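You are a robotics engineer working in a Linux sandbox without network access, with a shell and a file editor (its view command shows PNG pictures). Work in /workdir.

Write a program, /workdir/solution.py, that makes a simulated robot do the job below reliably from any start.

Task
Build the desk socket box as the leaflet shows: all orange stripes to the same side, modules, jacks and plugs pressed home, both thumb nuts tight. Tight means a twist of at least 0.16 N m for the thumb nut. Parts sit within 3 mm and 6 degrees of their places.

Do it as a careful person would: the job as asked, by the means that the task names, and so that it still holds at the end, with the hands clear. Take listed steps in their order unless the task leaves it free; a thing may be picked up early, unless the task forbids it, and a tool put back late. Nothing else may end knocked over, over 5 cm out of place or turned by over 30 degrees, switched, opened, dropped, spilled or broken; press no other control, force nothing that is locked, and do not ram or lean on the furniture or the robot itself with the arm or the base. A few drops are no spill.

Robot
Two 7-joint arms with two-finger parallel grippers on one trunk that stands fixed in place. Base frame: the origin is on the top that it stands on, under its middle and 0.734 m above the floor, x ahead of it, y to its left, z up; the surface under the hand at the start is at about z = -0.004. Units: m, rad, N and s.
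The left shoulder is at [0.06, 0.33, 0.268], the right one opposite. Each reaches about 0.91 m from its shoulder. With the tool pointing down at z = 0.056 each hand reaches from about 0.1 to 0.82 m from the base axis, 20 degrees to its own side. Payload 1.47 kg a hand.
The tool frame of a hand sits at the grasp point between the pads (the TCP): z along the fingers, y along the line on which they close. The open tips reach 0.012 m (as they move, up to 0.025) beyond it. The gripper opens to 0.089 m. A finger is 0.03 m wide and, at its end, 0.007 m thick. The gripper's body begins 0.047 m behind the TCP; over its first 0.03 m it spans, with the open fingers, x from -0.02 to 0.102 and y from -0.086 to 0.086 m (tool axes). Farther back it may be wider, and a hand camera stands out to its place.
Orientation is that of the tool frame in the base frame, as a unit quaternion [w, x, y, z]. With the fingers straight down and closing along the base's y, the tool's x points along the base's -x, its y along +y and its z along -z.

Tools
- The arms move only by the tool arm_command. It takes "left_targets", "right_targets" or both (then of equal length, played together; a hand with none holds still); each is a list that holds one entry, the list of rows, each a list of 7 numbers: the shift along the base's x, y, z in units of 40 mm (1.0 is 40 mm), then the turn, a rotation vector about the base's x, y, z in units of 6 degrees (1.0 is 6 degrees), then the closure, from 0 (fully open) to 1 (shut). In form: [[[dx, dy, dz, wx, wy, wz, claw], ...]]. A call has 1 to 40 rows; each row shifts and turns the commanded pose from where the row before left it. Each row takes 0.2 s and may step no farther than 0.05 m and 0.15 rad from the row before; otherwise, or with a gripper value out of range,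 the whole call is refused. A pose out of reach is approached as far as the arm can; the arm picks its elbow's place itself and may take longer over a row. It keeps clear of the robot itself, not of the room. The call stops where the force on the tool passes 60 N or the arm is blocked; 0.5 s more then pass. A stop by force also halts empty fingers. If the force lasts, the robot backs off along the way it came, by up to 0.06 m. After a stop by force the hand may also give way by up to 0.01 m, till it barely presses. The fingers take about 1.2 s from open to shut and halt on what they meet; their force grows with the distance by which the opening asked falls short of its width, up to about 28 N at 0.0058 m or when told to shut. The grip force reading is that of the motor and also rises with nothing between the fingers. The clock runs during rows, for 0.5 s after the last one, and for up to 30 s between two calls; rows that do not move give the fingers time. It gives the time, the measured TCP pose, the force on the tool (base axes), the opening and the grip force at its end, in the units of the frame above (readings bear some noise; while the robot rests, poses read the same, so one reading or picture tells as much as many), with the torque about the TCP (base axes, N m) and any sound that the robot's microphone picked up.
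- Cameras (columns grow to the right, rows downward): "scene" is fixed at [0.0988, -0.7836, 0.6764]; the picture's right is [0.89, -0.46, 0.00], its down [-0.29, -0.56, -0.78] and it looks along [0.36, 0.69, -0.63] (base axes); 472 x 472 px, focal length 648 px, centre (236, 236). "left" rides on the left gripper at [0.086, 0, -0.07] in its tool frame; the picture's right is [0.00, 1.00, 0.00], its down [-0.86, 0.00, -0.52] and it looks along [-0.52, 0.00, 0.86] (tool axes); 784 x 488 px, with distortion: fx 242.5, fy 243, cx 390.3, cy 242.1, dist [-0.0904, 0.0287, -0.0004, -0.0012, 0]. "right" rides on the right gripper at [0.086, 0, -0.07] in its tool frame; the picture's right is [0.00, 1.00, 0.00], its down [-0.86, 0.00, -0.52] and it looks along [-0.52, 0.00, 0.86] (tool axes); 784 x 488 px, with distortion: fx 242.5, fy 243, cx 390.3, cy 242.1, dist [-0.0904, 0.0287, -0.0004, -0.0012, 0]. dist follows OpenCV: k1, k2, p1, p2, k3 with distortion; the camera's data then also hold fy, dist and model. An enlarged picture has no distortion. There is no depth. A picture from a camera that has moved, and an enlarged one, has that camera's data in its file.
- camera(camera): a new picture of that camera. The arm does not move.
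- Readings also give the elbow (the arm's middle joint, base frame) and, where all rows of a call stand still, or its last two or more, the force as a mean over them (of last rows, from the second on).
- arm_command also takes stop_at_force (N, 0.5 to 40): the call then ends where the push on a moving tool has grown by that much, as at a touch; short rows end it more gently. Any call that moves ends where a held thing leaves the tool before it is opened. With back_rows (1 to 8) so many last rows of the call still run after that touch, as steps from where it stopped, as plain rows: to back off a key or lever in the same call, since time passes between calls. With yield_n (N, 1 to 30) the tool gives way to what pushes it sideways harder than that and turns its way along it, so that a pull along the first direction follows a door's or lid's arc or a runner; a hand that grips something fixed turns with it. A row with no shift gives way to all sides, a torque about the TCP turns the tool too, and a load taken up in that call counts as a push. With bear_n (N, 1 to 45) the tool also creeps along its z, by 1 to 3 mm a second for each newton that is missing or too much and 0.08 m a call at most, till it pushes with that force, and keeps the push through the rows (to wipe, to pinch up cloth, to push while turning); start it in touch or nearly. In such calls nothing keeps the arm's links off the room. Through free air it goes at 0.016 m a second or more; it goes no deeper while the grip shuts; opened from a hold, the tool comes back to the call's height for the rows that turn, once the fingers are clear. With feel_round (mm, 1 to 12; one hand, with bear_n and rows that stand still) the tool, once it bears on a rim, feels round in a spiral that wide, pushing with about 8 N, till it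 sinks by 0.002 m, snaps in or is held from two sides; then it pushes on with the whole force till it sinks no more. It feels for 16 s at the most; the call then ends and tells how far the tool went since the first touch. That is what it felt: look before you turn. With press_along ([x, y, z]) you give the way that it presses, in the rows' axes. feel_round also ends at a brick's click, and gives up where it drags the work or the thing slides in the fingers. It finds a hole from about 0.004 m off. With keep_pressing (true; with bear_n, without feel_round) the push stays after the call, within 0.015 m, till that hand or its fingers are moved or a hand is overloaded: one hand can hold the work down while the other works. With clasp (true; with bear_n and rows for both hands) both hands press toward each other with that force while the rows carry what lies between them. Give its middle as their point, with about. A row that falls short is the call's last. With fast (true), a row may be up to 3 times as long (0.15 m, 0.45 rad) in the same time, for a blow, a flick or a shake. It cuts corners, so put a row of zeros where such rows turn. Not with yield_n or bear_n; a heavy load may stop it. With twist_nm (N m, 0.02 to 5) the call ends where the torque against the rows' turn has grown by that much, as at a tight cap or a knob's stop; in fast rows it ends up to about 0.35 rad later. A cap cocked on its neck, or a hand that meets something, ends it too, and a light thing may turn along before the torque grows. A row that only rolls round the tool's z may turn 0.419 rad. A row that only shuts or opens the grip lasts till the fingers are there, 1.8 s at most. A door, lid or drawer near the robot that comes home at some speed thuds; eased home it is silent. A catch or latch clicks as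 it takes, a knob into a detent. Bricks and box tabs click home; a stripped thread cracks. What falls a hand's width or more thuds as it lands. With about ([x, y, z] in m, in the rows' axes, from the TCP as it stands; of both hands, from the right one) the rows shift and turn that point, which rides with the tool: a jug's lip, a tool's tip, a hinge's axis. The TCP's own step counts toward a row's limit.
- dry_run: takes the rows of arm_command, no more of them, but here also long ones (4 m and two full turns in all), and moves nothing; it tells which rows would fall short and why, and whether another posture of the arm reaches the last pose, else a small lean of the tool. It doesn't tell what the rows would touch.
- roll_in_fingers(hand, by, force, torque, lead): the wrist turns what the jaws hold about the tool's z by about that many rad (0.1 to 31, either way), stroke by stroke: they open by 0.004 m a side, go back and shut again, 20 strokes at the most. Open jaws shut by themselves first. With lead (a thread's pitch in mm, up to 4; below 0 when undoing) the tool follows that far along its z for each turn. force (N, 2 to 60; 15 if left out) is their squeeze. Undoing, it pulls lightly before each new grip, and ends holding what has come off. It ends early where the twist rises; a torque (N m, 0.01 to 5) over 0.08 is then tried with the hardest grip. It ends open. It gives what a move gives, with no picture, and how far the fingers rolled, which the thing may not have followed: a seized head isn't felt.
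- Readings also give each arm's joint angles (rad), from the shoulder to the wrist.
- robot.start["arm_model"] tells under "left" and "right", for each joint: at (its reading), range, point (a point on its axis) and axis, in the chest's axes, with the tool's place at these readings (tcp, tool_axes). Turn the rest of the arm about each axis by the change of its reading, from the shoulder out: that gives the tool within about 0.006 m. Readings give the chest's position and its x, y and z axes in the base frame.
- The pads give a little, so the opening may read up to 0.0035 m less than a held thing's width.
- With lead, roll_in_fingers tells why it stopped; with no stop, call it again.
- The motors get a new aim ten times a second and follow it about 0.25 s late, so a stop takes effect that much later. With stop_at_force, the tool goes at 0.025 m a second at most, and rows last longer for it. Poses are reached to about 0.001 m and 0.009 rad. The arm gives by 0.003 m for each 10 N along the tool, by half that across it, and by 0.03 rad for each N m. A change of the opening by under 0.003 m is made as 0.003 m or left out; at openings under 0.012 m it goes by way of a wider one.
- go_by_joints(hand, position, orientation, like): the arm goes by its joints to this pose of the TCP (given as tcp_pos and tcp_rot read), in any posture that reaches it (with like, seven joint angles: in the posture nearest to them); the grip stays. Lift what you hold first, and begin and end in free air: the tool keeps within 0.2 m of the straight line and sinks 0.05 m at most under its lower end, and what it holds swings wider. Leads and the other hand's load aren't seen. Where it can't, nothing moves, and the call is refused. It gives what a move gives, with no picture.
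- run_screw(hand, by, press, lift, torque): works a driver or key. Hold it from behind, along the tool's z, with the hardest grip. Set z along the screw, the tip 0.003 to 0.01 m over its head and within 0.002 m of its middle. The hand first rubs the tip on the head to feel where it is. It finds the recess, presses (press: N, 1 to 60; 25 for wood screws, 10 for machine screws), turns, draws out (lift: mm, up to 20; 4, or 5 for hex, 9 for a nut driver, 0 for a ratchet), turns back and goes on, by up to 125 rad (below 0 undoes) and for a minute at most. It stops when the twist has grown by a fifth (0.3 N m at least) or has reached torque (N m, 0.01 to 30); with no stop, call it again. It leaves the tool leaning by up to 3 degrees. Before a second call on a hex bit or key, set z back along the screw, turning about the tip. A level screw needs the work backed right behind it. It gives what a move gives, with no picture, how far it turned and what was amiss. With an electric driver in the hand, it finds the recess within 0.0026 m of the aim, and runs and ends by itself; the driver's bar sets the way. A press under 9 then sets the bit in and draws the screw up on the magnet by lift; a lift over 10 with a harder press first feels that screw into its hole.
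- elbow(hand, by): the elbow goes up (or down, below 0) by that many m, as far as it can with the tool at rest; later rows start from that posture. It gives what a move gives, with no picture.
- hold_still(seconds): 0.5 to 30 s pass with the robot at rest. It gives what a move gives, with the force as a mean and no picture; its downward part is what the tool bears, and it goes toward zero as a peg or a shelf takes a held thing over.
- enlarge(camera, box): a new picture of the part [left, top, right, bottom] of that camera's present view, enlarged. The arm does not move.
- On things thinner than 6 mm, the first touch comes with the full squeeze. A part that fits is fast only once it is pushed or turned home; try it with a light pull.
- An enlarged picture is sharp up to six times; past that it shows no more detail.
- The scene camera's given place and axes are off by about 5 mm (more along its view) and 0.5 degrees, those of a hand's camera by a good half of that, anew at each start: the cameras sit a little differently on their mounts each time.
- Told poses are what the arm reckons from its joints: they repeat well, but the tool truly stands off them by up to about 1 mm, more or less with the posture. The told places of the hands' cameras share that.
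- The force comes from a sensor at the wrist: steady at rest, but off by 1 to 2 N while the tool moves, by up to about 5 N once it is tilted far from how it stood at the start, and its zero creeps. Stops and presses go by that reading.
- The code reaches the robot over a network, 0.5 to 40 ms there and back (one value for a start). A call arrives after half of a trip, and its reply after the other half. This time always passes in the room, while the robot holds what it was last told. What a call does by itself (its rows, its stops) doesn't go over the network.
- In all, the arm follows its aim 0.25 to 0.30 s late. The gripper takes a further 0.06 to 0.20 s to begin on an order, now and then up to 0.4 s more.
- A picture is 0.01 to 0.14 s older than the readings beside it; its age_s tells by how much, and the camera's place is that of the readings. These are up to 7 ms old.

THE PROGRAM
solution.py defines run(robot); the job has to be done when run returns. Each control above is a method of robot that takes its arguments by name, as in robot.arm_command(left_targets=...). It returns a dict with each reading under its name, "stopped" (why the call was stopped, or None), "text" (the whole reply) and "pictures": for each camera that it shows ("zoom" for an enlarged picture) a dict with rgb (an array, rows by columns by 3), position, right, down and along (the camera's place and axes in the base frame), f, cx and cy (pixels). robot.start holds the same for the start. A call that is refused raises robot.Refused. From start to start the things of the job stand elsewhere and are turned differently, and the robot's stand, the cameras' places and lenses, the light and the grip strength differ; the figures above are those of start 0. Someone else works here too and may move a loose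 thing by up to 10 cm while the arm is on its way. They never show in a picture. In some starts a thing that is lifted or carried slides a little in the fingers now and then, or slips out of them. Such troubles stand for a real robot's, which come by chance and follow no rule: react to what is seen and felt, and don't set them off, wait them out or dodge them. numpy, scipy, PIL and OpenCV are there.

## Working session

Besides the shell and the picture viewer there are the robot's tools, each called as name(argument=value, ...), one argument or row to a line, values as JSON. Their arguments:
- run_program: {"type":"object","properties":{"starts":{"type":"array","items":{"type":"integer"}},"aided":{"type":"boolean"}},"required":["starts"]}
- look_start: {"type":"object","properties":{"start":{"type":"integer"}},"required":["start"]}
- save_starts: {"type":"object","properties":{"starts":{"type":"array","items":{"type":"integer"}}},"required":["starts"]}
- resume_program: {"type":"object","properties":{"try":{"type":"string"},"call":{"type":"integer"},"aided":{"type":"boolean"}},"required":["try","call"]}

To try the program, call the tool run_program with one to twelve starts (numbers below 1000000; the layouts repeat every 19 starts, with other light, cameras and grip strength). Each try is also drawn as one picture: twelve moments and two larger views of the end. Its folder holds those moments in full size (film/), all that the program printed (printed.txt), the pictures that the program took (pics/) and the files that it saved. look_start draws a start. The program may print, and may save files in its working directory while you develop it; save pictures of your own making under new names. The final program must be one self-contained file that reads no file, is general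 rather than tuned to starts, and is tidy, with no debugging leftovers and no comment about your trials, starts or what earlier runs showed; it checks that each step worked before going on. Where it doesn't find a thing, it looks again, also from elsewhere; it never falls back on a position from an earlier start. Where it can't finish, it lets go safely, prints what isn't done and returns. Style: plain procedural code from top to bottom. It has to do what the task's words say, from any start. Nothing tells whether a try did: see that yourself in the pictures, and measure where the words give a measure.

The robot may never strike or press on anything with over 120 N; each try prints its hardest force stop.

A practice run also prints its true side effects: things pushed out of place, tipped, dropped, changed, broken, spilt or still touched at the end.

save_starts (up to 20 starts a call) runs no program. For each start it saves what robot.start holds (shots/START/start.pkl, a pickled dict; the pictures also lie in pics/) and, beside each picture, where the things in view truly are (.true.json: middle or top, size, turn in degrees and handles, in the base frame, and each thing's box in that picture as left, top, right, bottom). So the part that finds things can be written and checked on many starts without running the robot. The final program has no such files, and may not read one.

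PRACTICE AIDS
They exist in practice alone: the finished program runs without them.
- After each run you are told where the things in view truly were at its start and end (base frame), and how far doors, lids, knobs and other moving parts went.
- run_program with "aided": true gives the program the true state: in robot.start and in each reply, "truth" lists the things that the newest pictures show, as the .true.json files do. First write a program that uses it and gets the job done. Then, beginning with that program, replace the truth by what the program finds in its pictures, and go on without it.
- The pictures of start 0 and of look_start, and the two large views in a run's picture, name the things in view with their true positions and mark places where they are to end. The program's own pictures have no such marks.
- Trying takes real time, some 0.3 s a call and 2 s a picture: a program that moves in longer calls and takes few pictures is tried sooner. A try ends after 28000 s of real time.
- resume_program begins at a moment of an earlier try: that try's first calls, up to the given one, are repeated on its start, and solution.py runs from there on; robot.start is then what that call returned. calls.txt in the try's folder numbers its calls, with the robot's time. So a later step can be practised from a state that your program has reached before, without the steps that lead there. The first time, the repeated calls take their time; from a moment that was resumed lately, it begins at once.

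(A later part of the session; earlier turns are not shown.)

```bash
cd /workdir; ls; wc -l src/*
```

```text
dev
pics
runs
shots
solution.py
src
start0
v
    16 src/00_head.py
    63 src/10_geometry.py
   117 src/20_build.py
    96 src/25_parts.py
   192 src/30_fit.py
    66 src/40_arm.py
   143 src/45_clear.py
   182 src/50_motion.py
   127 src/55_look.py
   329 src/60_find.py
   151 src/70_plan.py
   228 src/80_handle.py
    91 src/85_nuts.py
    82 src/87_room.py
   134 src/90_job.py
  2017 total
```

```bash
cd /workdir; cat src/00_head.py src/10_geometry.py src/20_build.py src/25_parts.py
```

```text
"""Builds the desk socket box: modules, jacks, end caps, thumb nuts and plugs, in the leaflet's order."""
import itertools

import cv2
import numpy as np
from scipy.sparse.csgraph import dijkstra
from scipy.spatial import ConvexHull
from scipy.spatial.transform import Rotation
from scipy.stats import qmc


class Record:
    """A bundle of named values."""

    def __init__(self, **values):
        vars(self).update(values)
# ---------------------------------------------------------------- poses

MM = 0.001
DEG = np.pi / 180
X, Y, Z = np.eye(3)


def unit(v):
    return v / np.maximum(np.linalg.norm(v, axis=-1, keepdims=True), 1e-12)


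def turn(vector):
    return cv2.Rodrigues(np.asarray(vector, float))[0]


def turn_between(a, b):
    """The rotation vector that takes the axes of pose a to those of pose b."""
    return Rotation.from_matrix(b[:3, :3] @ a[:3, :3].T).as_rotvec()


def pose(axes=np.eye(3), place=(0, 0, 0)):
    t = np.eye(4)
    t[:3, :3], t[:3, 3] = axes, place
    return t


def inverse(t):
    return pose(t[:3, :3].T, -t[:3, :3].T @ t[:3, 3])


def shifted(t, by):
    """A pose, or a batch of them, shifted."""
    t = np.array(t)
    t[..., :3, 3] += by
    return t


def nudged(t, step, about):
    """Pose t shifted by step[:3] and turned by step[3:] about a point."""
    r = turn(step[3:])
    return pose(r @ t[:3, :3], about + r @ (t[:3, 3] - about) + step[:3])


def apply(t, points):
    return points @ t[:3, :3].T + t[:3, 3]


def wrap(angle):
    return (angle + np.pi) % (2 * np.pi) - np.pi


def corners(lo, hi):
    return np.array(list(itertools.product(*zip(lo, hi))))


def level(t):
    """Pose t with its z axis set upright."""
    return pose(turn(np.cross(t[:3, 2], Z)) @ t[:3, :3], t[:3, 3])


def nearest_turn(axes):
    u, _, vt = np.linalg.svd(axes)
    return u @ vt
# ---------------------------------------------------------------- shapes, in millimetres

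PAINT = dict(desk=(110, 110, 110), steel=(150, 150, 150), grey=(85, 85, 88), white=(190, 190, 185), black=(38, 38, 38),
             hole=(10, 10, 10), orange=(190, 95, 35), red=(160, 48, 48), blue=(42, 70, 135), yellow=(185, 150, 35),
             green=(50, 120, 55), purple=(88, 50, 135), brass=(180, 135, 40), wood=(185, 140, 80), pin=(150, 150, 150))


def contrast(inside, outside):
    """The change of colour to expect across an edge; zeros where it may go either way."""
    a, b = np.array(PAINT[inside], float), np.array(PAINT[outside], float)
    tint = (a - a.mean()) / (a.mean() + 30) - (b - b.mean()) / (b.mean() + 30)
    if np.linalg.norm(tint) > 0.25:
        return unit(tint) * 1.3
    return np.sign(a.mean() - b.mean()) * np.full(3, 0.45) * (abs(np.log(a.mean() / b.mean())) > 0.8)


def edge(a, b, n1, n2, change, bevel=0.0, printed=False, weight=1.0):
    return dict(a=np.multiply(a, MM), b=np.multiply(b, MM), n1=unit(np.array(n1, float)), n2=unit(np.array(n2, float)),
                contrast=change, bevel=bevel * MM, round=bevel >= 2, printed=printed, weight=weight)


def block(x, y, z, paint, bevel=0.0, behind="desk", weight=1.0):
    """A box from its three spans; a single number stands for a span either way from zero."""
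    lo, hi = np.array([(-s, s) if np.isscalar(s) else s for s in (x, y, z)], float).T
    edges, axes = [], np.eye(3)
    for i, s, t in itertools.product(range(3), (-1, 1), (-1, 1)):
        j, k = (i + 1) % 3, (i + 2) % 3
        if hi[i] - lo[i] > 2 * bevel + 1.5:
            at = (lo + hi) / 2 + (s * axes[j] + t * axes[k]) * (hi - lo) / 2
            half = axes[i] * ((hi[i] - lo[i]) / 2 - bevel - 0.3)
            edges.append(edge(at - half, at + half, s * axes[j], t * axes[k], contrast(paint, behind), bevel, False, weight))
    return dict(boxes=[np.array([lo, hi]) * MM], paints=[paint], edges=edges)


def outline(middle, half, z, sides):
    """Ends and outward direction of each side of a rectangle or regular polygon."""
    angles = (np.arange(sides + 1) + 0.5) * 2 * np.pi / sides
    ring = np.column_stack([np.cos(angles), np.sin(angles)]) * (np.sqrt(2) if sides == 4 else 1) * half + middle
    ring = np.column_stack([ring, np.full(sides + 1, z)])
    return [(a, b, unit(np.cross(b - a, Z))) for a, b in zip(ring, ring[1:])]


def marking(middle, half, z, paint, ground, sides=4, weight=1.0):
    edges = [edge(a, b, Z, out, contrast(paint, ground), 0, True, weight) for a, b, out in outline(middle, half, z, sides)]
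    return dict(edges=edges, patches=[(middle, np.broadcast_to(half, 2), z, paint)])


def opening(middle, half, z, chamfer, paint, ground, sides=4, weight=1.0):
    """A hole in a top face, with the outer and the inner edge of its chamfer."""
    edges = [edge(a, b, Z, out, np.zeros(3), 0, True, 0.5 * weight) for a, b, out in outline(middle, np.add(half, chamfer), z, sides)]
    edges += [edge(a, b, Z - 1.3 * out, out, contrast(paint, ground), 0, True, weight) for a, b, out in outline(middle, half, z - chamfer, sides)]
    return dict(edges=edges, patches=[(middle, np.broadcast_to(half, 2), z, paint)])


def disc(radius, z, paint, sides=12):
    edges = [edge(a, b, face, out, contrast(paint, "desk"))
             for height, face in zip(z, (-Z, Z)) for a, b, out in outline((0, 0), radius, height, sides)]
    ring = outline((0, 0), radius, z[0], sides)
    edges += [edge(b, b + Z * (z[1] - z[0]), n1, n2, contrast(paint, "desk"), weight=0.5)
              for (_, b, n1), (_, _, n2) in zip(ring, ring[1:] + ring[:1])]
    boxes = [np.array([[-a, -b, z[0]], [a, b, z[1]]]) * MM for a, b in radius * np.array([[0.87, 0.5], [0.5, 0.87]])]
    return dict(boxes=boxes, paints=[paint] * 2, edges=edges)


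def grid(lo, hi, step):
    """Points evenly spread through a box, about a step apart."""
    counts = np.maximum(1, np.round(np.subtract(hi, lo) / step)).astype(int)
    return np.array(list(itertools.product(*[a + (b - a) * (np.arange(n) + 0.5) / n for a, b, n in zip(lo, hi, counts)])))


def skin_of(boxes, paints, patches, step):
    """Points on a shape's surface, with their normals, paints and weights; printed patches count extra."""
    skin = []
    for box, paint in zip(boxes, paints):
        for axis, end in itertools.product(range(3), (0, 1)):
            face, normal = box.copy(), np.eye(3)[axis] * (2 * end - 1)
            face[:, axis] = box[end, axis]
            points = grid(*face, step)
            area = np.prod(np.delete(box[1] - box[0], axis)) / len(points)
            for p in points:
                covered = ((p + 1e-4 * normal > boxes[:, 0]) & (p + 1e-4 * normal < boxes[:, 1])).all(1).any()
                printed = any((np.abs(p / MM - (*middle, z)) < (*(half + 1), 0.1)).all() for middle, half, z, _ in patches)
                if not covered and not printed and paint != "pin":
                    skin.append((p, normal, list(PAINT).index(paint), area))
    for middle, half, z, paint in patches:
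        points = grid((*(middle - 0.8 * half), z), (*(middle + 0.8 * half), z), step / MM) * MM
        skin += [(p, Z, list(PAINT).index(paint), 3 * np.prod(2 * half * MM) / len(points)) for p in points]
    return dict(zip(("points", "normals", "paints", "areas"), map(np.array, zip(*skin))))


def bulk_of(boxes):
    return np.average(boxes.mean(1), 0, np.prod(boxes[:, 1] - boxes[:, 0], 1))


def rests_of(boxes):
    """The poses in which a solid of these boxes lies steadily on a level top at height zero."""
    faces = np.unique(ConvexHull(np.vstack([corners(*box) for box in boxes])).equations.round(6), axis=0)
    centre, rests = bulk_of(boxes), []
    for normal, offset in zip(faces[:, :3], faces[:, 3]):
        sideways = unit(np.cross(normal, X if abs(normal[0]) < 0.8 else Y))
        axes = np.array([np.cross(sideways, -normal), sideways, -normal])
        feet = centre - (normal @ centre + offset) * normal + 1.2 * MM * np.vstack([axes[:2], -axes[:2]])
        if (feet @ faces[:, :3].T + faces[:, 3]).max() < 1e-5 and -offset - normal @ centre < 0.03:
            rests.append(pose(axes, (0, 0, -offset)))
    return sorted(rests, key=lambda t: -t[2, 2])


def edge_table(edges):
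    return {key: np.array([e[key] for e in edges]) for key in edges[0]}


def shape_of(spacing, *pieces):
    boxes, paints, patches, edges = ([v for piece in pieces for v in piece.get(key, [])] for key in ("boxes", "paints", "patches", "edges"))
    boxes = np.array(boxes)
    lo, hi = boxes[:, 0].min(0), boxes[:, 1].max(0)
    return dict(edges=edge_table(edges), boxes=boxes, spacing=spacing * MM, lo=lo, hi=hi, middle=bulk_of(boxes),
                skin=skin_of(boxes, paints, patches, 2 * spacing * MM), sketch=skin_of(boxes, paints, patches, 3.5 * spacing * MM), rests=rests_of(boxes))
# ---------------------------------------------------------------- the kit

PITCH, DECK, FLOOR, STUD = 48.0, 45.5, 5.0, 158.6  # housing: bay to bay, top face, top of the foot plate, middle to stud
LEAFLET_LEAN = 25 * DEG


def module_shape(paint, *face):
    return shape_of(4, block(20.3, 20.3, (0, 24), "black", 0.3, weight=0.7), block(22.5, 22.5, (24, 32), paint, 0.8),
                    marking((0, -19.2), (20, 2), 32, "orange", paint, weight=1.5), *face)


def socket_shape(paint):
    return module_shape(paint, *[opening((x, 2), 2.3, 32, 1.1, "hole", paint, 8) for x in (-9.5, 9.5)])


def outlet_shape(paint):
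    return module_shape(paint, *[opening((x, 2), (7.5, 8.3), 32, 1, "hole", paint) for x in (-10.5, 10.5)])


def jack_shape(paint):
    return shape_of(2, block(7.3, 8.1, (0, 15), paint, 0.4), block(8.5, 9.5, (15, 24), paint, 0.7))


def plug_shape(paint, x, y, top, port, port_paint):
    pins = [block((p - 2, p + 2), 2, (0, 20), "pin", 2, weight=1.5) for p in (-9.5, 9.5)]
    return shape_of(3, block(x, y, (19, top), paint, 2.5), *pins, dict(edges=marking((0, 0), port, top, port_paint, paint, weight=2)["edges"]))


def housing_shape():
    bays = [opening(((i - 2.5) * PITCH, 0), 20.85, DECK, 1.45, "steel", "steel", weight=0.7) for i in range(6)]
    studs = [block((x - 3, x + 3), 3, (FLOOR, 54), "steel", 3, "grey", 0.4) for x in (-STUD, STUD)]
    return shape_of(8, block(186, 38, (0, FLOOR), "black", weight=0.7), block(148.1, 32.9, (FLOOR, DECK), "steel", 0.4, weight=0.7),
                    marking((0, -28.5), (145.1, 2.5), DECK, "orange", "steel", weight=1.5), *bays, *studs)


SHAPES = {
    "housing": housing_shape(),
    "leaflet": shape_of(20, block(212, (0, 3), (0, 297), "white")),
    "stand": shape_of(6, block(95, 25, (0, 27), "wood")),
    "switch module": module_shape("white", block(9, (-9, 16), (32, 34.8), "red", 0.8, "white")),
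    "white socket module": socket_shape("white"),
    "red socket module": socket_shape("red"),
    "charging module": module_shape("black", opening((0, 8), (6.25, 2.55), 32, 1, "hole", "black"), opening((0, -4), (4.3, 1.55), 32, 1, "hole", "black")),
    "data module": outlet_shape("grey"),
    "phone module": outlet_shape("blue"),
    **{paint + " jack": jack_shape(paint) for paint in ("yellow", "green", "purple", "red")},
    "end cap": shape_of(4, block((-9.9, 23.9), 32.9, (0, 40), "black", 0.3), marking((0, 0), 3.5, 40, "hole", "black", 12, 2)),
    "thumb nut": shape_of(3, disc(12.5, (6, 14), "brass"), disc(6.5, (0, 6), "brass"), marking((0, 0), 3.4, 14, "hole", "brass", 12)),
    "charger": plug_shape("white", 18, 13, 61, (4.3, 1.55), "hole"),
    "adaptor": plug_shape("black", 20, 15, 69, (4.6, 1.8), "white"),
    "stick light": shape_of(2, block(10, 5, (12, 46), "green", 1.5), block(7, 3.8, (45, 48), "white", 0.8, "green"), block(6, 2.25, (0, 12), "pin")),
}


def kind(paints, lies, grip, turns, entry, proud, guided):
    """How a part shows and usually lies, the box to hold it by, in how many turns it is the same,
    and how far above its seat it enters, is best let go, and may be let go."""
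    return Record(paints=paints, lies=lies, grip=grip, turns=turns, entry=entry * MM, proud=proud * MM, guided=guided * MM, grasps=None)


MODULES = {"switch module": "white", "white socket module": "white", "red socket module": "red",
           "charging module": "black", "data module": "black", "phone module": "blue"}
JACKS = ("yellow jack", "green jack", "purple jack", "red jack")
KINDS = {
    **{name: kind((paint, "orange", "black"), Z, 1, 1, 24, 6, 15) for name, paint in MODULES.items()},
    **{name: kind(name.split()[:1], X, 1, 2, 15, 6, 10) for name in JACKS},
    "end cap": kind(("black",), Z, 0, 1, 49, 0, 1.5),
    "thumb nut": kind(("yellow",), Z, 0, 12, 9, 5.5, 7.7),
    "charger": kind(("white",), Y, 0, 2, 19, 8, 13),
    "adaptor": kind(("black",), Y, 0, 2, 19, 8, 13),
    "stick light": kind(("green",), Y, 0, 2, 10, 0, 2.5),
}


def in_bay(bay, x, y, z):
    """A place on a seated module, in the housing's frame."""
    return pose(place=np.array([(bay - 2.5) * PITCH + x, y, DECK - 24 + z]) * MM)


def on_stud(end, z):
    return pose(turn(Z * np.pi * (end < 0)).round(), np.array([end * STUD, 0, z]) * MM)


# the leaflet's steps: what goes where, in the frame of the housing, whose stripe is at -y like those of the modules
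STEPS = [
    [(name, in_bay(bay, 0, 0, 0)) for bay, name in enumerate(MODULES)],
    [(name, in_bay(4 + i // 2, 21 * (i % 2) - 10.5, 2, 17)) for i, name in enumerate(JACKS)],
    [("end cap", on_stud(end, FLOOR)) for end in (-1, 1)],
    [("thumb nut", on_stud(end, FLOOR + 40)) for end in (-1, 1)],
    [("charger", in_bay(1, 0, 2, 13)), ("adaptor", in_bay(2, 0, 2, 13)), ("stick light", in_bay(3, 0, 8, 22))],
]


def new_thing(name, margin):
    return Record(name=name, shape=SHAPES[name], kind=KINDS.get(name), pose=None, rating=0.0, margin=margin, seated=False, home=False, seat=None,
                  last_seen=None, setbacks=0)
```

```bash
cd /workdir; cat src/40_arm.py src/45_clear.py src/50_motion.py
```

```text
# ---------------------------------------------------------------- the arms

WIDEST = 0.0888
SOLVED = [0, 1, 3, 4, 5, 6]  # the third joint is left as it is; at zero it keeps the elbow up


def new_arm(start, hand):
    model = start["arm_model"][hand]
    chest = pose(np.transpose(start["chest axes"]), start["chest position"])
    axis, point = unit(np.array(model["axis"]) @ chest[:3, :3].T), apply(chest, np.array(model["point"]))
    twist = np.zeros((7, 4, 4))
    twist[:, :3, :3] = np.cross(np.eye(3), axis[:, None])
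    twist[:, :3, 3] = np.cross(point, axis)
    bones = [(2, point[1], point[3], 0.085), (3, point[3], point[4], 0.06), (5, point[5], point[6], 0.055)]
    balls = [(link, a + (b - a) * s, radius) for link, a, b, radius in bones for s in np.linspace(0, 1, 6)]
    return Record(hand=hand, side=np.sign(point[0, 1]), at=np.array(model["at"]), range=np.array(model["range"]),
                  axis=axis, point=point, twist=twist, shoulder=point[1], balls=[np.array(v) for v in zip(*balls)],
                  model_tool=chest @ pose(nearest_turn(np.transpose(model["tool_axes"])), model["tcp"]),
                  opening=WIDEST, held=None, failed=[])


def joint_frames(arm, q):
    """How each link has moved from the model's posture, for a batch of joint angles."""
    angle = (q - arm.at)[..., None, None]
    frames = np.eye(4) + np.sin(angle) * arm.twist + (1 - np.cos(angle)) * (arm.twist @ arm.twist)
    for i in range(1, 7):
        frames[:, i] = frames[:, i - 1] @ frames[:, i]
    return frames


def tools_at(arm, q):
    return joint_frames(arm, q)[:, -1] @ arm.model_tool


def joints_for(arm, targets, seed=None):
    """Joint angles for a batch of tool poses, and how far each stays from a limit; below zero is out of reach."""
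    q = np.tile([0, 0.2, 0, 2.2, 0, 0.74, 0], (len(targets), 1))
    if seed is None:
        wrist = targets[:, :3, 3] - 0.25 * targets[:, :3, 2] - arm.shoulder
        q[:, 0] = np.arctan2(wrist[:, 1], wrist[:, 0]) * np.sign(arm.axis[0, 2])
        rest = tools_at(arm, q)[:, :3, :3].transpose(0, 2, 1) @ targets[:, :3, :3]
        roll = np.arctan2(rest[:, 1, 0] - rest[:, 0, 1], rest[:, 0, 0] + rest[:, 1, 1])
        q[:, 6] = roll * np.sign(arm.axis[6] @ arm.model_tool[:3, 2])
    else:
        q[:] = seed
    live, miss, agility = np.arange(len(q)), np.ones(len(q)), np.zeros(len(q))
    for left in range(15, -1, -1):
        frames = joint_frames(arm, q[live])
        tool = frames[:, -1] @ arm.model_tool
        axes = (frames[..., :3, :3] @ arm.axis[..., None])[..., 0]
        points = (frames[..., :3, :3] @ arm.point[..., None])[..., 0] + frames[..., :3, 3]
        rates = np.concatenate([np.cross(axes, tool[:, None, :3, 3] - points), 0.3 * axes], 2)[:, SOLVED]
        twist = 0.5 * np.cross(tool[:, :3, :3], targets[live, :3, :3], axis=1).sum(2)
        error = np.hstack([targets[live, :3, 3] - tool[:, :3, 3], 0.3 * twist])
        size = np.linalg.norm(error, axis=1)
        normal = rates @ rates.transpose(0, 2, 1)
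        q[np.ix_(live, SOLVED)] += np.linalg.solve(normal + (1e-4 + 0.1 * size)[:, None, None] * np.eye(6), rates @ error[..., None])[..., 0]
        done = (size < 0.2 * MM) | (size > 0.97 * miss[live]) & (left < 11) | (left == 0)
        miss[live], agility[live[done]] = size, np.sqrt(np.maximum(np.linalg.eigvalsh(normal[done])[:, 0], 0))
        live = live[~done]
        if not len(live):
            break
    if seed is None:
        q[:, 6] = wrap(q[:, 6])
    slack = np.minimum(q - arm.range[:, 0], arm.range[:, 1] - q).min(1)
    return q, np.where(miss < 1 * MM, np.minimum(slack, 12 * agility), -1.0)
# ---------------------------------------------------------------- keeping clear

def tip_of(opening):
    """How far the finger tips reach beyond the TCP."""
    return np.sqrt(0.055 ** 2 - (opening / 2 - 0.00895) ** 2) - 0.03004


def hand_balls(opening):
    """Middles and radii of balls that cover a hand, in its tool frame."""
    tip, half = tip_of(opening) / MM, opening / 2 / MM
    side = [(x, half + 3.5, tip - z, 3.5) for x in np.linspace(-12.5, 12.5, 7) for z in (3.5, 8)]
    side += [(x, half + 6.5, tip - z, 6.5) for x in (-9.5, 0, 9.5) for z in (16.5, 24, 32, 40)]
    side += [(0, half + 12, tip - 47, 13), (0, half + 26, tip - 61, 15), (0, half / 2 + 30.5, tip / 2 - 76, 15)]
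    side += [(2, 28, -71, 24), (0, 17, -105, 36), (-38, 10, -95, 20)]
    middle = [(2, 0, -71, 24), (88, 0, -78, 21), (66, 0, -95, 13), (46, 0, -108, 14), (0, 0, -140, 42), (0, 0, -175, 43)]
    balls = np.vstack([side, np.multiply(side, (1, -1, 1, 1)), middle]) * MM
    return balls[:, :3], balls[:, 3]


def hand_screens(opening):
    """Boxes of the fingers and the gripper's body, which hide things from its camera."""
    tip, half = tip_of(opening), opening / 2
    side = np.array([[(-0.016, half, tip - 0.012), (0.016, half + 0.007, tip)],
                     [(-0.016, half, tip - 0.045), (0.016, half + 0.013, tip - 0.010)],
                     [(-0.016, half + 0.003, tip - 0.080), (0.016, half + 0.040, tip - 0.040)]])
    return np.vstack([side, np.sort(side * (1, -1, 1), 1), [[(-0.025, -0.055, -0.09), (0.027, 0.055, -0.046)]]])


def link_balls(arm, q):
    link, middle, radius = arm.balls
    frames = joint_frames(arm, q)[:, link]
    return np.einsum("nbij,bj->nbi", frames[..., :3, :3], middle) + frames[..., :3, 3], radius


def box_at(place, half):
    return np.array([np.subtract(place, half), np.add(place, half)])


def fixtures():
    """The robot's own mast and the feet of its arms: pose, box and the margin round it."""
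    mast = pose(turn(-Y * 0.24), (0, 0, 0.1))
    feet = [(np.eye(4), box_at((0.052, y, -0.01), (0.087, 0.065, 0.01)), 3 * MM) for y in (-0.33, 0.33)]
    return feet + [(np.eye(4), box_at((0, 0, 0), (0.005, 0.005, 0.02)), 0.052), (mast, box_at((0, 0, 0.4), (0, 0, 0.4)), 0.035),
                   (np.eye(4), box_at((-0.02, 0, 0.088), (0.1, 0.027, 0.014)), 7 * MM)]


def solids(cell, *ignore):
    """What stands on the desk, as pose, box and the margin round it."""
    found = fixtures() + [(np.eye(4), box_at(arm.shoulder * (1, 1, 0.5), (0, 0, 0.135)), 0.063) for arm in cell.arms]
    for thing in cell.things:
        if thing.pose is not None and thing not in ignore:
            found += [(thing.pose, box, 0.5 * MM if thing.seated else thing.margin) for box in thing.shape["boxes"]]
    return found


def obstacles(cell, *ignore):
    """Everything that the hands have to keep off: the solids, the desk, the leaflet's prop and the wall behind it."""
    found = solids(cell, *ignore) + [(np.eye(4), box_at((0, 0, cell.desk - 1), (2, 2, 1)), 0.8 * MM)]
    found += [(np.eye(4), box_at(arm.shoulder, (0, 0, 0.14)), 0.07) for arm in cell.arms]
    leaflets = [cell.leaflet.pose]
    if cell.leaflet.pose is None:
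        leaflets = [pose(turn(Z * (yaw - np.pi / 2))) @ pose(turn(-X * LEAFLET_LEAN), (0, 0.46, 0)) for yaw in (-0.25, 0.25)]
    for t in leaflets:
        found.append((t, box_at((0, 0.07, 0.15), (0.2 + 0.2 * (t is not cell.leaflet.pose), 0.06, 0.14)), 7 * MM))
        found.append((t @ pose(turn(X * LEAFLET_LEAN)), box_at((0, 1.19, 0), (2, 1, 2)), 0.0))
    return found


def arm_solids(arm, q):
    """The room that the robot keeps free round an arm."""
    links, radii = link_balls(arm, q[None])
    hand = [(apply(tools_at(arm, q[None])[0], np.array([0.02, 0, z])), 0.1) for z in (-0.05, -0.15)]
    upper = [(middle, 0.11) for middle in links[0, :6:2]]
    return [(np.eye(4), box_at(middle, 0), radius + 0.04) for middle, radius in [*zip(links[0], radii), *hand, *upper]]


def other_of(cell, arm):
    return cell.arms[cell.arms[0] is arm]


def parking_spots(arm):
    return np.array([pose(turn(Z * yaw) @ DOWN, (0.22, 0.63 * arm.side, 0.3)) for yaw in np.arange(0, 360, 30) * DEG])


def parked_solids(arm):
    return arm_solids(arm, joints_for(arm, parking_spots(arm)[:1])[0][0])


def gaps(tools, middles, radii, boxes, most=0.02):
    """For a body of balls at each of a batch of poses, the least gap to the boxes, up to the most that matters."""
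    balls = (tools[:, :3].transpose(1, 0, 2).reshape(-1, 4) @ np.vstack([middles.T, np.ones(len(middles))])).astype(np.float32)
    return ball_gaps(balls.reshape(3, len(tools), len(middles)), np.broadcast_to(radii, len(middles)).astype(np.float32), boxes, most)


def ball_gaps(balls, radii, boxes, most):
    least = np.full(balls.shape[1], most)
    lo, hi = (balls - radii).min(2), (balls + radii).max(2)
    for t, box, margin in boxes:
        middle, half = apply(t, (box[0] + box[1]) / 2)[:, None], (box[1] - box[0])[:, None] / 2
        extent = np.abs(t[:3, :3]) @ half + margin + most
        near = ((lo < middle + extent) & (hi > middle - extent)).all(0)
        if near.any():
            local = t[:3, :3].T.astype(np.float32) @ (balls[:, near].reshape(3, -1) - middle.astype(np.float32))
            out = np.abs(local) - half.astype(np.float32)
            gap = np.sqrt((np.maximum(out, 0) ** 2).sum(0)) + np.minimum(out.max(0), 0)
            least[near] = np.minimum(least[near], (gap.reshape(-1, len(radii)) - radii).min(1) - margin)
    return least


def room_at(points, boxes, most=0.02):
    return ball_gaps(points.T[..., None], np.zeros(1), boxes, most)


def spread_over(poses, points):
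    return points @ poses[:, :3, :3].transpose(0, 2, 1) + poses[:, None, :3, 3]


def hand_gaps(tools, opening, boxes, most=0.02):
    middles, radii = hand_balls(opening)
    return np.minimum(*[gaps(tools, middles[part], radii[part], boxes, most) for part in (radii < 0.01, radii > 0.01)])


def arm_gaps(arm, q, boxes):
    """The gaps of the forearm and the wrist; the upper arm can't meet anything."""
    middles, radii = link_balls(arm, q)
    return ball_gaps(middles[:, 8:].transpose(2, 0, 1), radii[8:], boxes, 0.05)


def hull_points(shape):
    return np.vstack([corners(*box) for box in shape["boxes"]])


def bottom_of(shape, t):
    return apply(t, hull_points(shape))[:, 2].min()


def top_of(shape, t):
    return apply(t, hull_points(shape))[:, 2].max()


def load_gaps(tools, shape, in_hand, boxes):
    hull = np.vstack([list(itertools.product(*np.linspace(*box, 3).T)) for box in shape["boxes"]])
    return gaps(tools, apply(in_hand, hull), 0, boxes)
# ---------------------------------------------------------------- moving

DOWN = np.diag([-1.0, 1.0, -1.0])
BERTH = 0.016  # how far a travelling arm keeps off things
CLUTTER = 0.055  # how high a thing may stand that has been moved unseen


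class Setback(Exception):
    """A step didn't go as planned."""


def note(cell, reply):
    """Takes over the readings of a reply, and what was heard."""
    for arm in cell.arms:
        read = {key[len(arm.hand) + 1:]: np.array(value) for key, value in reply.items() if key.startswith(arm.hand + "_")}
        arm.tool = pose(Rotation.from_quat(np.roll(read["tcp_rot"], -1)).as_matrix(), read["tcp_pos"])
        arm.q, arm.force, arm.moment, arm.width = read["joint angles"], read["force"], read["moment"], float(read["gripper_width"])
    cell.heard += "".join(line for line in reply["text"].splitlines() if line.startswith("heard"))
    log(reply)  # dev
    for arm in cell.arms:
        if arm.held and arm.width < arm.grip_width - 6 * MM:
            part, arm.held = arm.held, None
            part.last_seen = arm.tool[:3, 3] * (1, 1, 0)
            raise Setback("the %s slipped out of the fingers" % part.name)
    return reply


def rows_through(start, poses, opening, stride, swing=0.145):
    """Rows for straight lines through the poses, in steps of at most a stride and a swing."""
    rows = []
    for a, b in zip([start, *poses], poses):
        shift, spin = b[:3, 3] - a[:3, 3], turn_between(a, b)
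        count = int(max(np.linalg.norm(shift) / stride, np.linalg.norm(spin) / swing)) + 1
        rows += [[*(shift / count / 0.04), *(spin / count / (6 * DEG)), claw_for(opening)]] * count
    return [[float(v) for v in row] for row in rows]


def claw_for(opening):
    return float(np.clip(1 - opening / WIDEST, 0, 1))


def command(cell, arm, rows, **options):
    for first in range(0, len(rows), 40):
        reply = note(cell, cell.robot.arm_command(**{arm.hand + "_targets": [rows[first:first + 40]]}, **options))
        if reply["stopped"]:
            break
    return reply


def stay(cell, arm, count, **options):
    return command(cell, arm, [[0.0] * 6 + [claw_for(arm.opening)]] * count, **options)


def nudge(cell, arm, shift, stride, **options):
    """Shifts the commanded pose, wherever a load has pushed the tool."""
    return command(cell, arm, rows_through(pose(), [pose(place=shift)], arm.opening, stride), **options)


def set_opening(cell, arm, opening):
    if abs(opening - arm.opening) > 1e-4:
        arm.opening = opening
        stay(cell, arm, 1)


def glide(cell, arm, *poses, stride=0.045, **options):
    return command(cell, arm, rows_through(arm.tool, poses, arm.opening, stride), **options)


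def off_by(a, b):
    """A distance between two poses, in which a radian counts as ten centimetres."""
    return np.linalg.norm(a[:3, 3] - b[:3, 3]) + 0.1 * np.linalg.norm(turn_between(a, b))


def line(a, b, count):
    """Poses on the straight way from a to b."""
    spin = turn_between(a, b)
    return np.array([pose(turn(spin * s) @ a[:3, :3], a[:3, 3] * (1 - s) + b[:3, 3] * s) for s in np.linspace(0, 1, count)])


def room_on(arm, tools, q, boxes, opening):
    """The least gap of the arm, the hand and its load at each of some poses."""
    gap = np.minimum(np.min([hand_gaps(tools, w, boxes) for w in {arm.width, opening}], 0), arm_gaps(arm, q, boxes))
    return np.minimum(gap, load_gaps(tools, arm.held.shape, arm.in_hand, boxes)) if arm.held else gap


def keeps_clear(arm, tools, q, boxes, opening):
    """Whether the arm and its load stay off everything on a way; near its ends, as far off as they are there."""
    gap = room_on(arm, tools, q, boxes, opening)
    gone = 0.1 * np.cumsum([0] + [off_by(a, b) for a, b in zip(tools, tools[1:])])
    return (gap >= np.minimum(BERTH, np.minimum(gap[0] + gone, gap[-1] + gone[-1] - gone) - 2 * MM)).all()


def swings_clear(arm, a, b, boxes, opening):
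    """Whether the joints can turn evenly from one posture to another, with the tool near the straight line."""
    q = np.linspace(a, b, int(np.abs(b - a).max() / 0.04) + 2)
    tools = tools_at(arm, q)
    stray = tools[:, :3, 3] - np.linspace(tools[0, :3, 3], tools[-1, :3, 3], len(q))
    return np.linalg.norm(stray, axis=1).max() < 0.17 and stray[:, 2].min() > -0.04 and keeps_clear(arm, tools, q, boxes, opening)


def lifts(arm, t, q, boxes, opening):
    """Poses straight over t that the arm gets to from there, and their joint angles."""
    tools = np.array([shifted(t, Z * height) for height in np.arange(0, 0.34, 0.015)])
    joints, slack = joints_for(arm, tools, q)
    gap = room_on(arm, tools, joints, boxes, opening)
    good = np.logical_and.accumulate((slack > min(0.03, max(slack[0] - 0.01, -0.5))) & (gap > min(0, gap[0] - 2 * MM)))
    return tools[good], joints[good]


def way(cell, arm, target, q, boxes, opening, floor):
    """The quickest clear way to the target: straight up, across by the joints from stop to stop, straight down."""
    places = [arm.shoulder * (1, 1, 0) + turn(Z * -arm.side * bearing) @ (radius, 0, height)
              for bearing in np.arange(-1.2, 1.6, 0.45) for radius in (0.33, 0.45) for height in (0.2, 0.37)]
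    vias = joints_for(arm, np.array([pose(DOWN, place) for place in places]))[0]
    vias[:, 6] = (arm.q[6] + q[6]) / 2
    ups, downs = lifts(arm, arm.tool, arm.q, boxes, opening), lifts(arm, target, q, boxes, opening)
    stops, joints = (np.concatenate(lists) for lists in zip(ups, (tools_at(arm, vias), vias), downs))
    good = room_on(arm, stops, joints, [floor], opening) > BERTH - 4 * MM
    good[len(ups[0]):][:len(vias)] = room_on(arm, tools_at(arm, vias), vias, boxes, opening) > BERTH
    times = np.zeros((len(stops) + 2,) * 2)
    times[:-2, :-2] = (1 + np.abs(joints[:, None] - joints).max(2) + 0.2 * cell.dice.random(len(stops))) * good * good[:, None]
    times[-2, :len(ups[0])] = 0.01 + 5 * (ups[0][:, 2, 3] - arm.tool[2, 3])
    times[len(stops) - len(downs[0]):-2, -1] = 0.01 + 5 * (downs[0][:, 2, 3] - target[2, 3])
    checked = set()
    for _ in range(400):
        before, path = dijkstra(times, indices=len(stops), return_predecessors=True)[1], [len(stops) + 1]
        while path[0] >= 0:
            path.insert(0, before[path[0]])
        path = path[2:-1]
        if not path:
            break
        for a, b in zip(path, path[1:]):
            if (a, b) not in checked and not swings_clear(arm, joints[a], joints[b], boxes + [floor], opening):
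                times[np.ix_(*[np.nonzero(np.linalg.norm(stops[:, :3, 3] - stops[i, :3, 3], axis=1) < 0.02)[0] for i in (a, b)])] = 0
                break
            checked.add((a, b))
        else:
            return stops[path], joints[path]
    arm.failed.append(target)
    raise Setback("found no clear way for the %s arm" % arm.hand)


def by_joints(cell, arm, target, q):
    """Goes to a posture by the joints; where the robot refuses that, by rows along the same way if those get there."""
    quaternion = np.roll(Rotation.from_matrix(target[:3, :3]).as_quat(), 1)
    try:
        return note(cell, cell.robot.go_by_joints(hand=arm.hand, position=target[:3, 3].tolist(), orientation=quaternion.tolist(), like=q.tolist()))
    except cell.robot.Refused:
        rows = rows_through(arm.tool, [*tools_at(arm, np.linspace(arm.q, q, 8)[1:-1]), target], arm.opening, 0.045)
        trial = cell.robot.dry_run(**{arm.hand + "_targets": [rows[:40]]})
        log("refused", arm.hand, "from", arm.tool[:3, 3], arm.q, "to", target[:3, 3], q, traceback.format_exc().split("\n")[-2], trial["text"][-150:])  # dev
        return trial if "would fall short" in trial["text"] else command(cell, arm, rows)


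def arrived(arm, reply, target, within=6 * MM):
    if reply["stopped"] or off_by(arm.tool, target) > within:
        arm.failed.append(target)
        raise Setback("the %s arm didn't arrive: %s" % (arm.hand, reply["stopped"]))


def travel(cell, arm, target, opening=None):
    """Takes the tool to a pose in free air, and then sets the opening of empty fingers."""
    q, slack = joints_for(arm, target[None])
    if slack[0] < 0:
        raise Setback("a pose is out of the %s arm's reach" % arm.hand)
    opening = arm.opening if opening is None else opening
    width, other = arm.width if arm.held else opening, other_of(cell, arm)
    boxes, floor = obstacles(cell) + arm_solids(other, other.q), (np.eye(4), box_at((0, 0, cell.desk - 1), (2, 2, 1)), CLUTTER)
    far = bool(np.linalg.norm(arm.tool[:2, 3] - target[:2, 3]) > 0.03)
    straight = line(arm.tool, target, 16), np.linspace(arm.q, q[0], 16)
    if np.abs(q[0] - arm.q).max() > 0.5 or far and room_on(arm, *straight, [floor], width).min() < 0 or not keeps_clear(arm, *straight, boxes, width):
        stops, joints = way(cell, arm, target, q[0], boxes, width, floor)
        if stops[0][2, 3] > arm.tool[2, 3] + 4 * MM:
            arrived(arm, glide(cell, arm, stops[0]), stops[0])
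        for stop, angles in zip(stops[1:], joints[1:]):
            arrived(arm, by_joints(cell, arm, stop, angles), stop)
        log("travel", arm.hand, len(stops), "level", stops[-1][2, 3], "planned", joints[-1], "off", np.abs(arm.q - joints[-1]).max())  # dev
    if off_by(arm.tool, target) > 1 * MM or opening != arm.opening:
        arm.opening = opening
        arrived(arm, glide(cell, arm, target), target)
```

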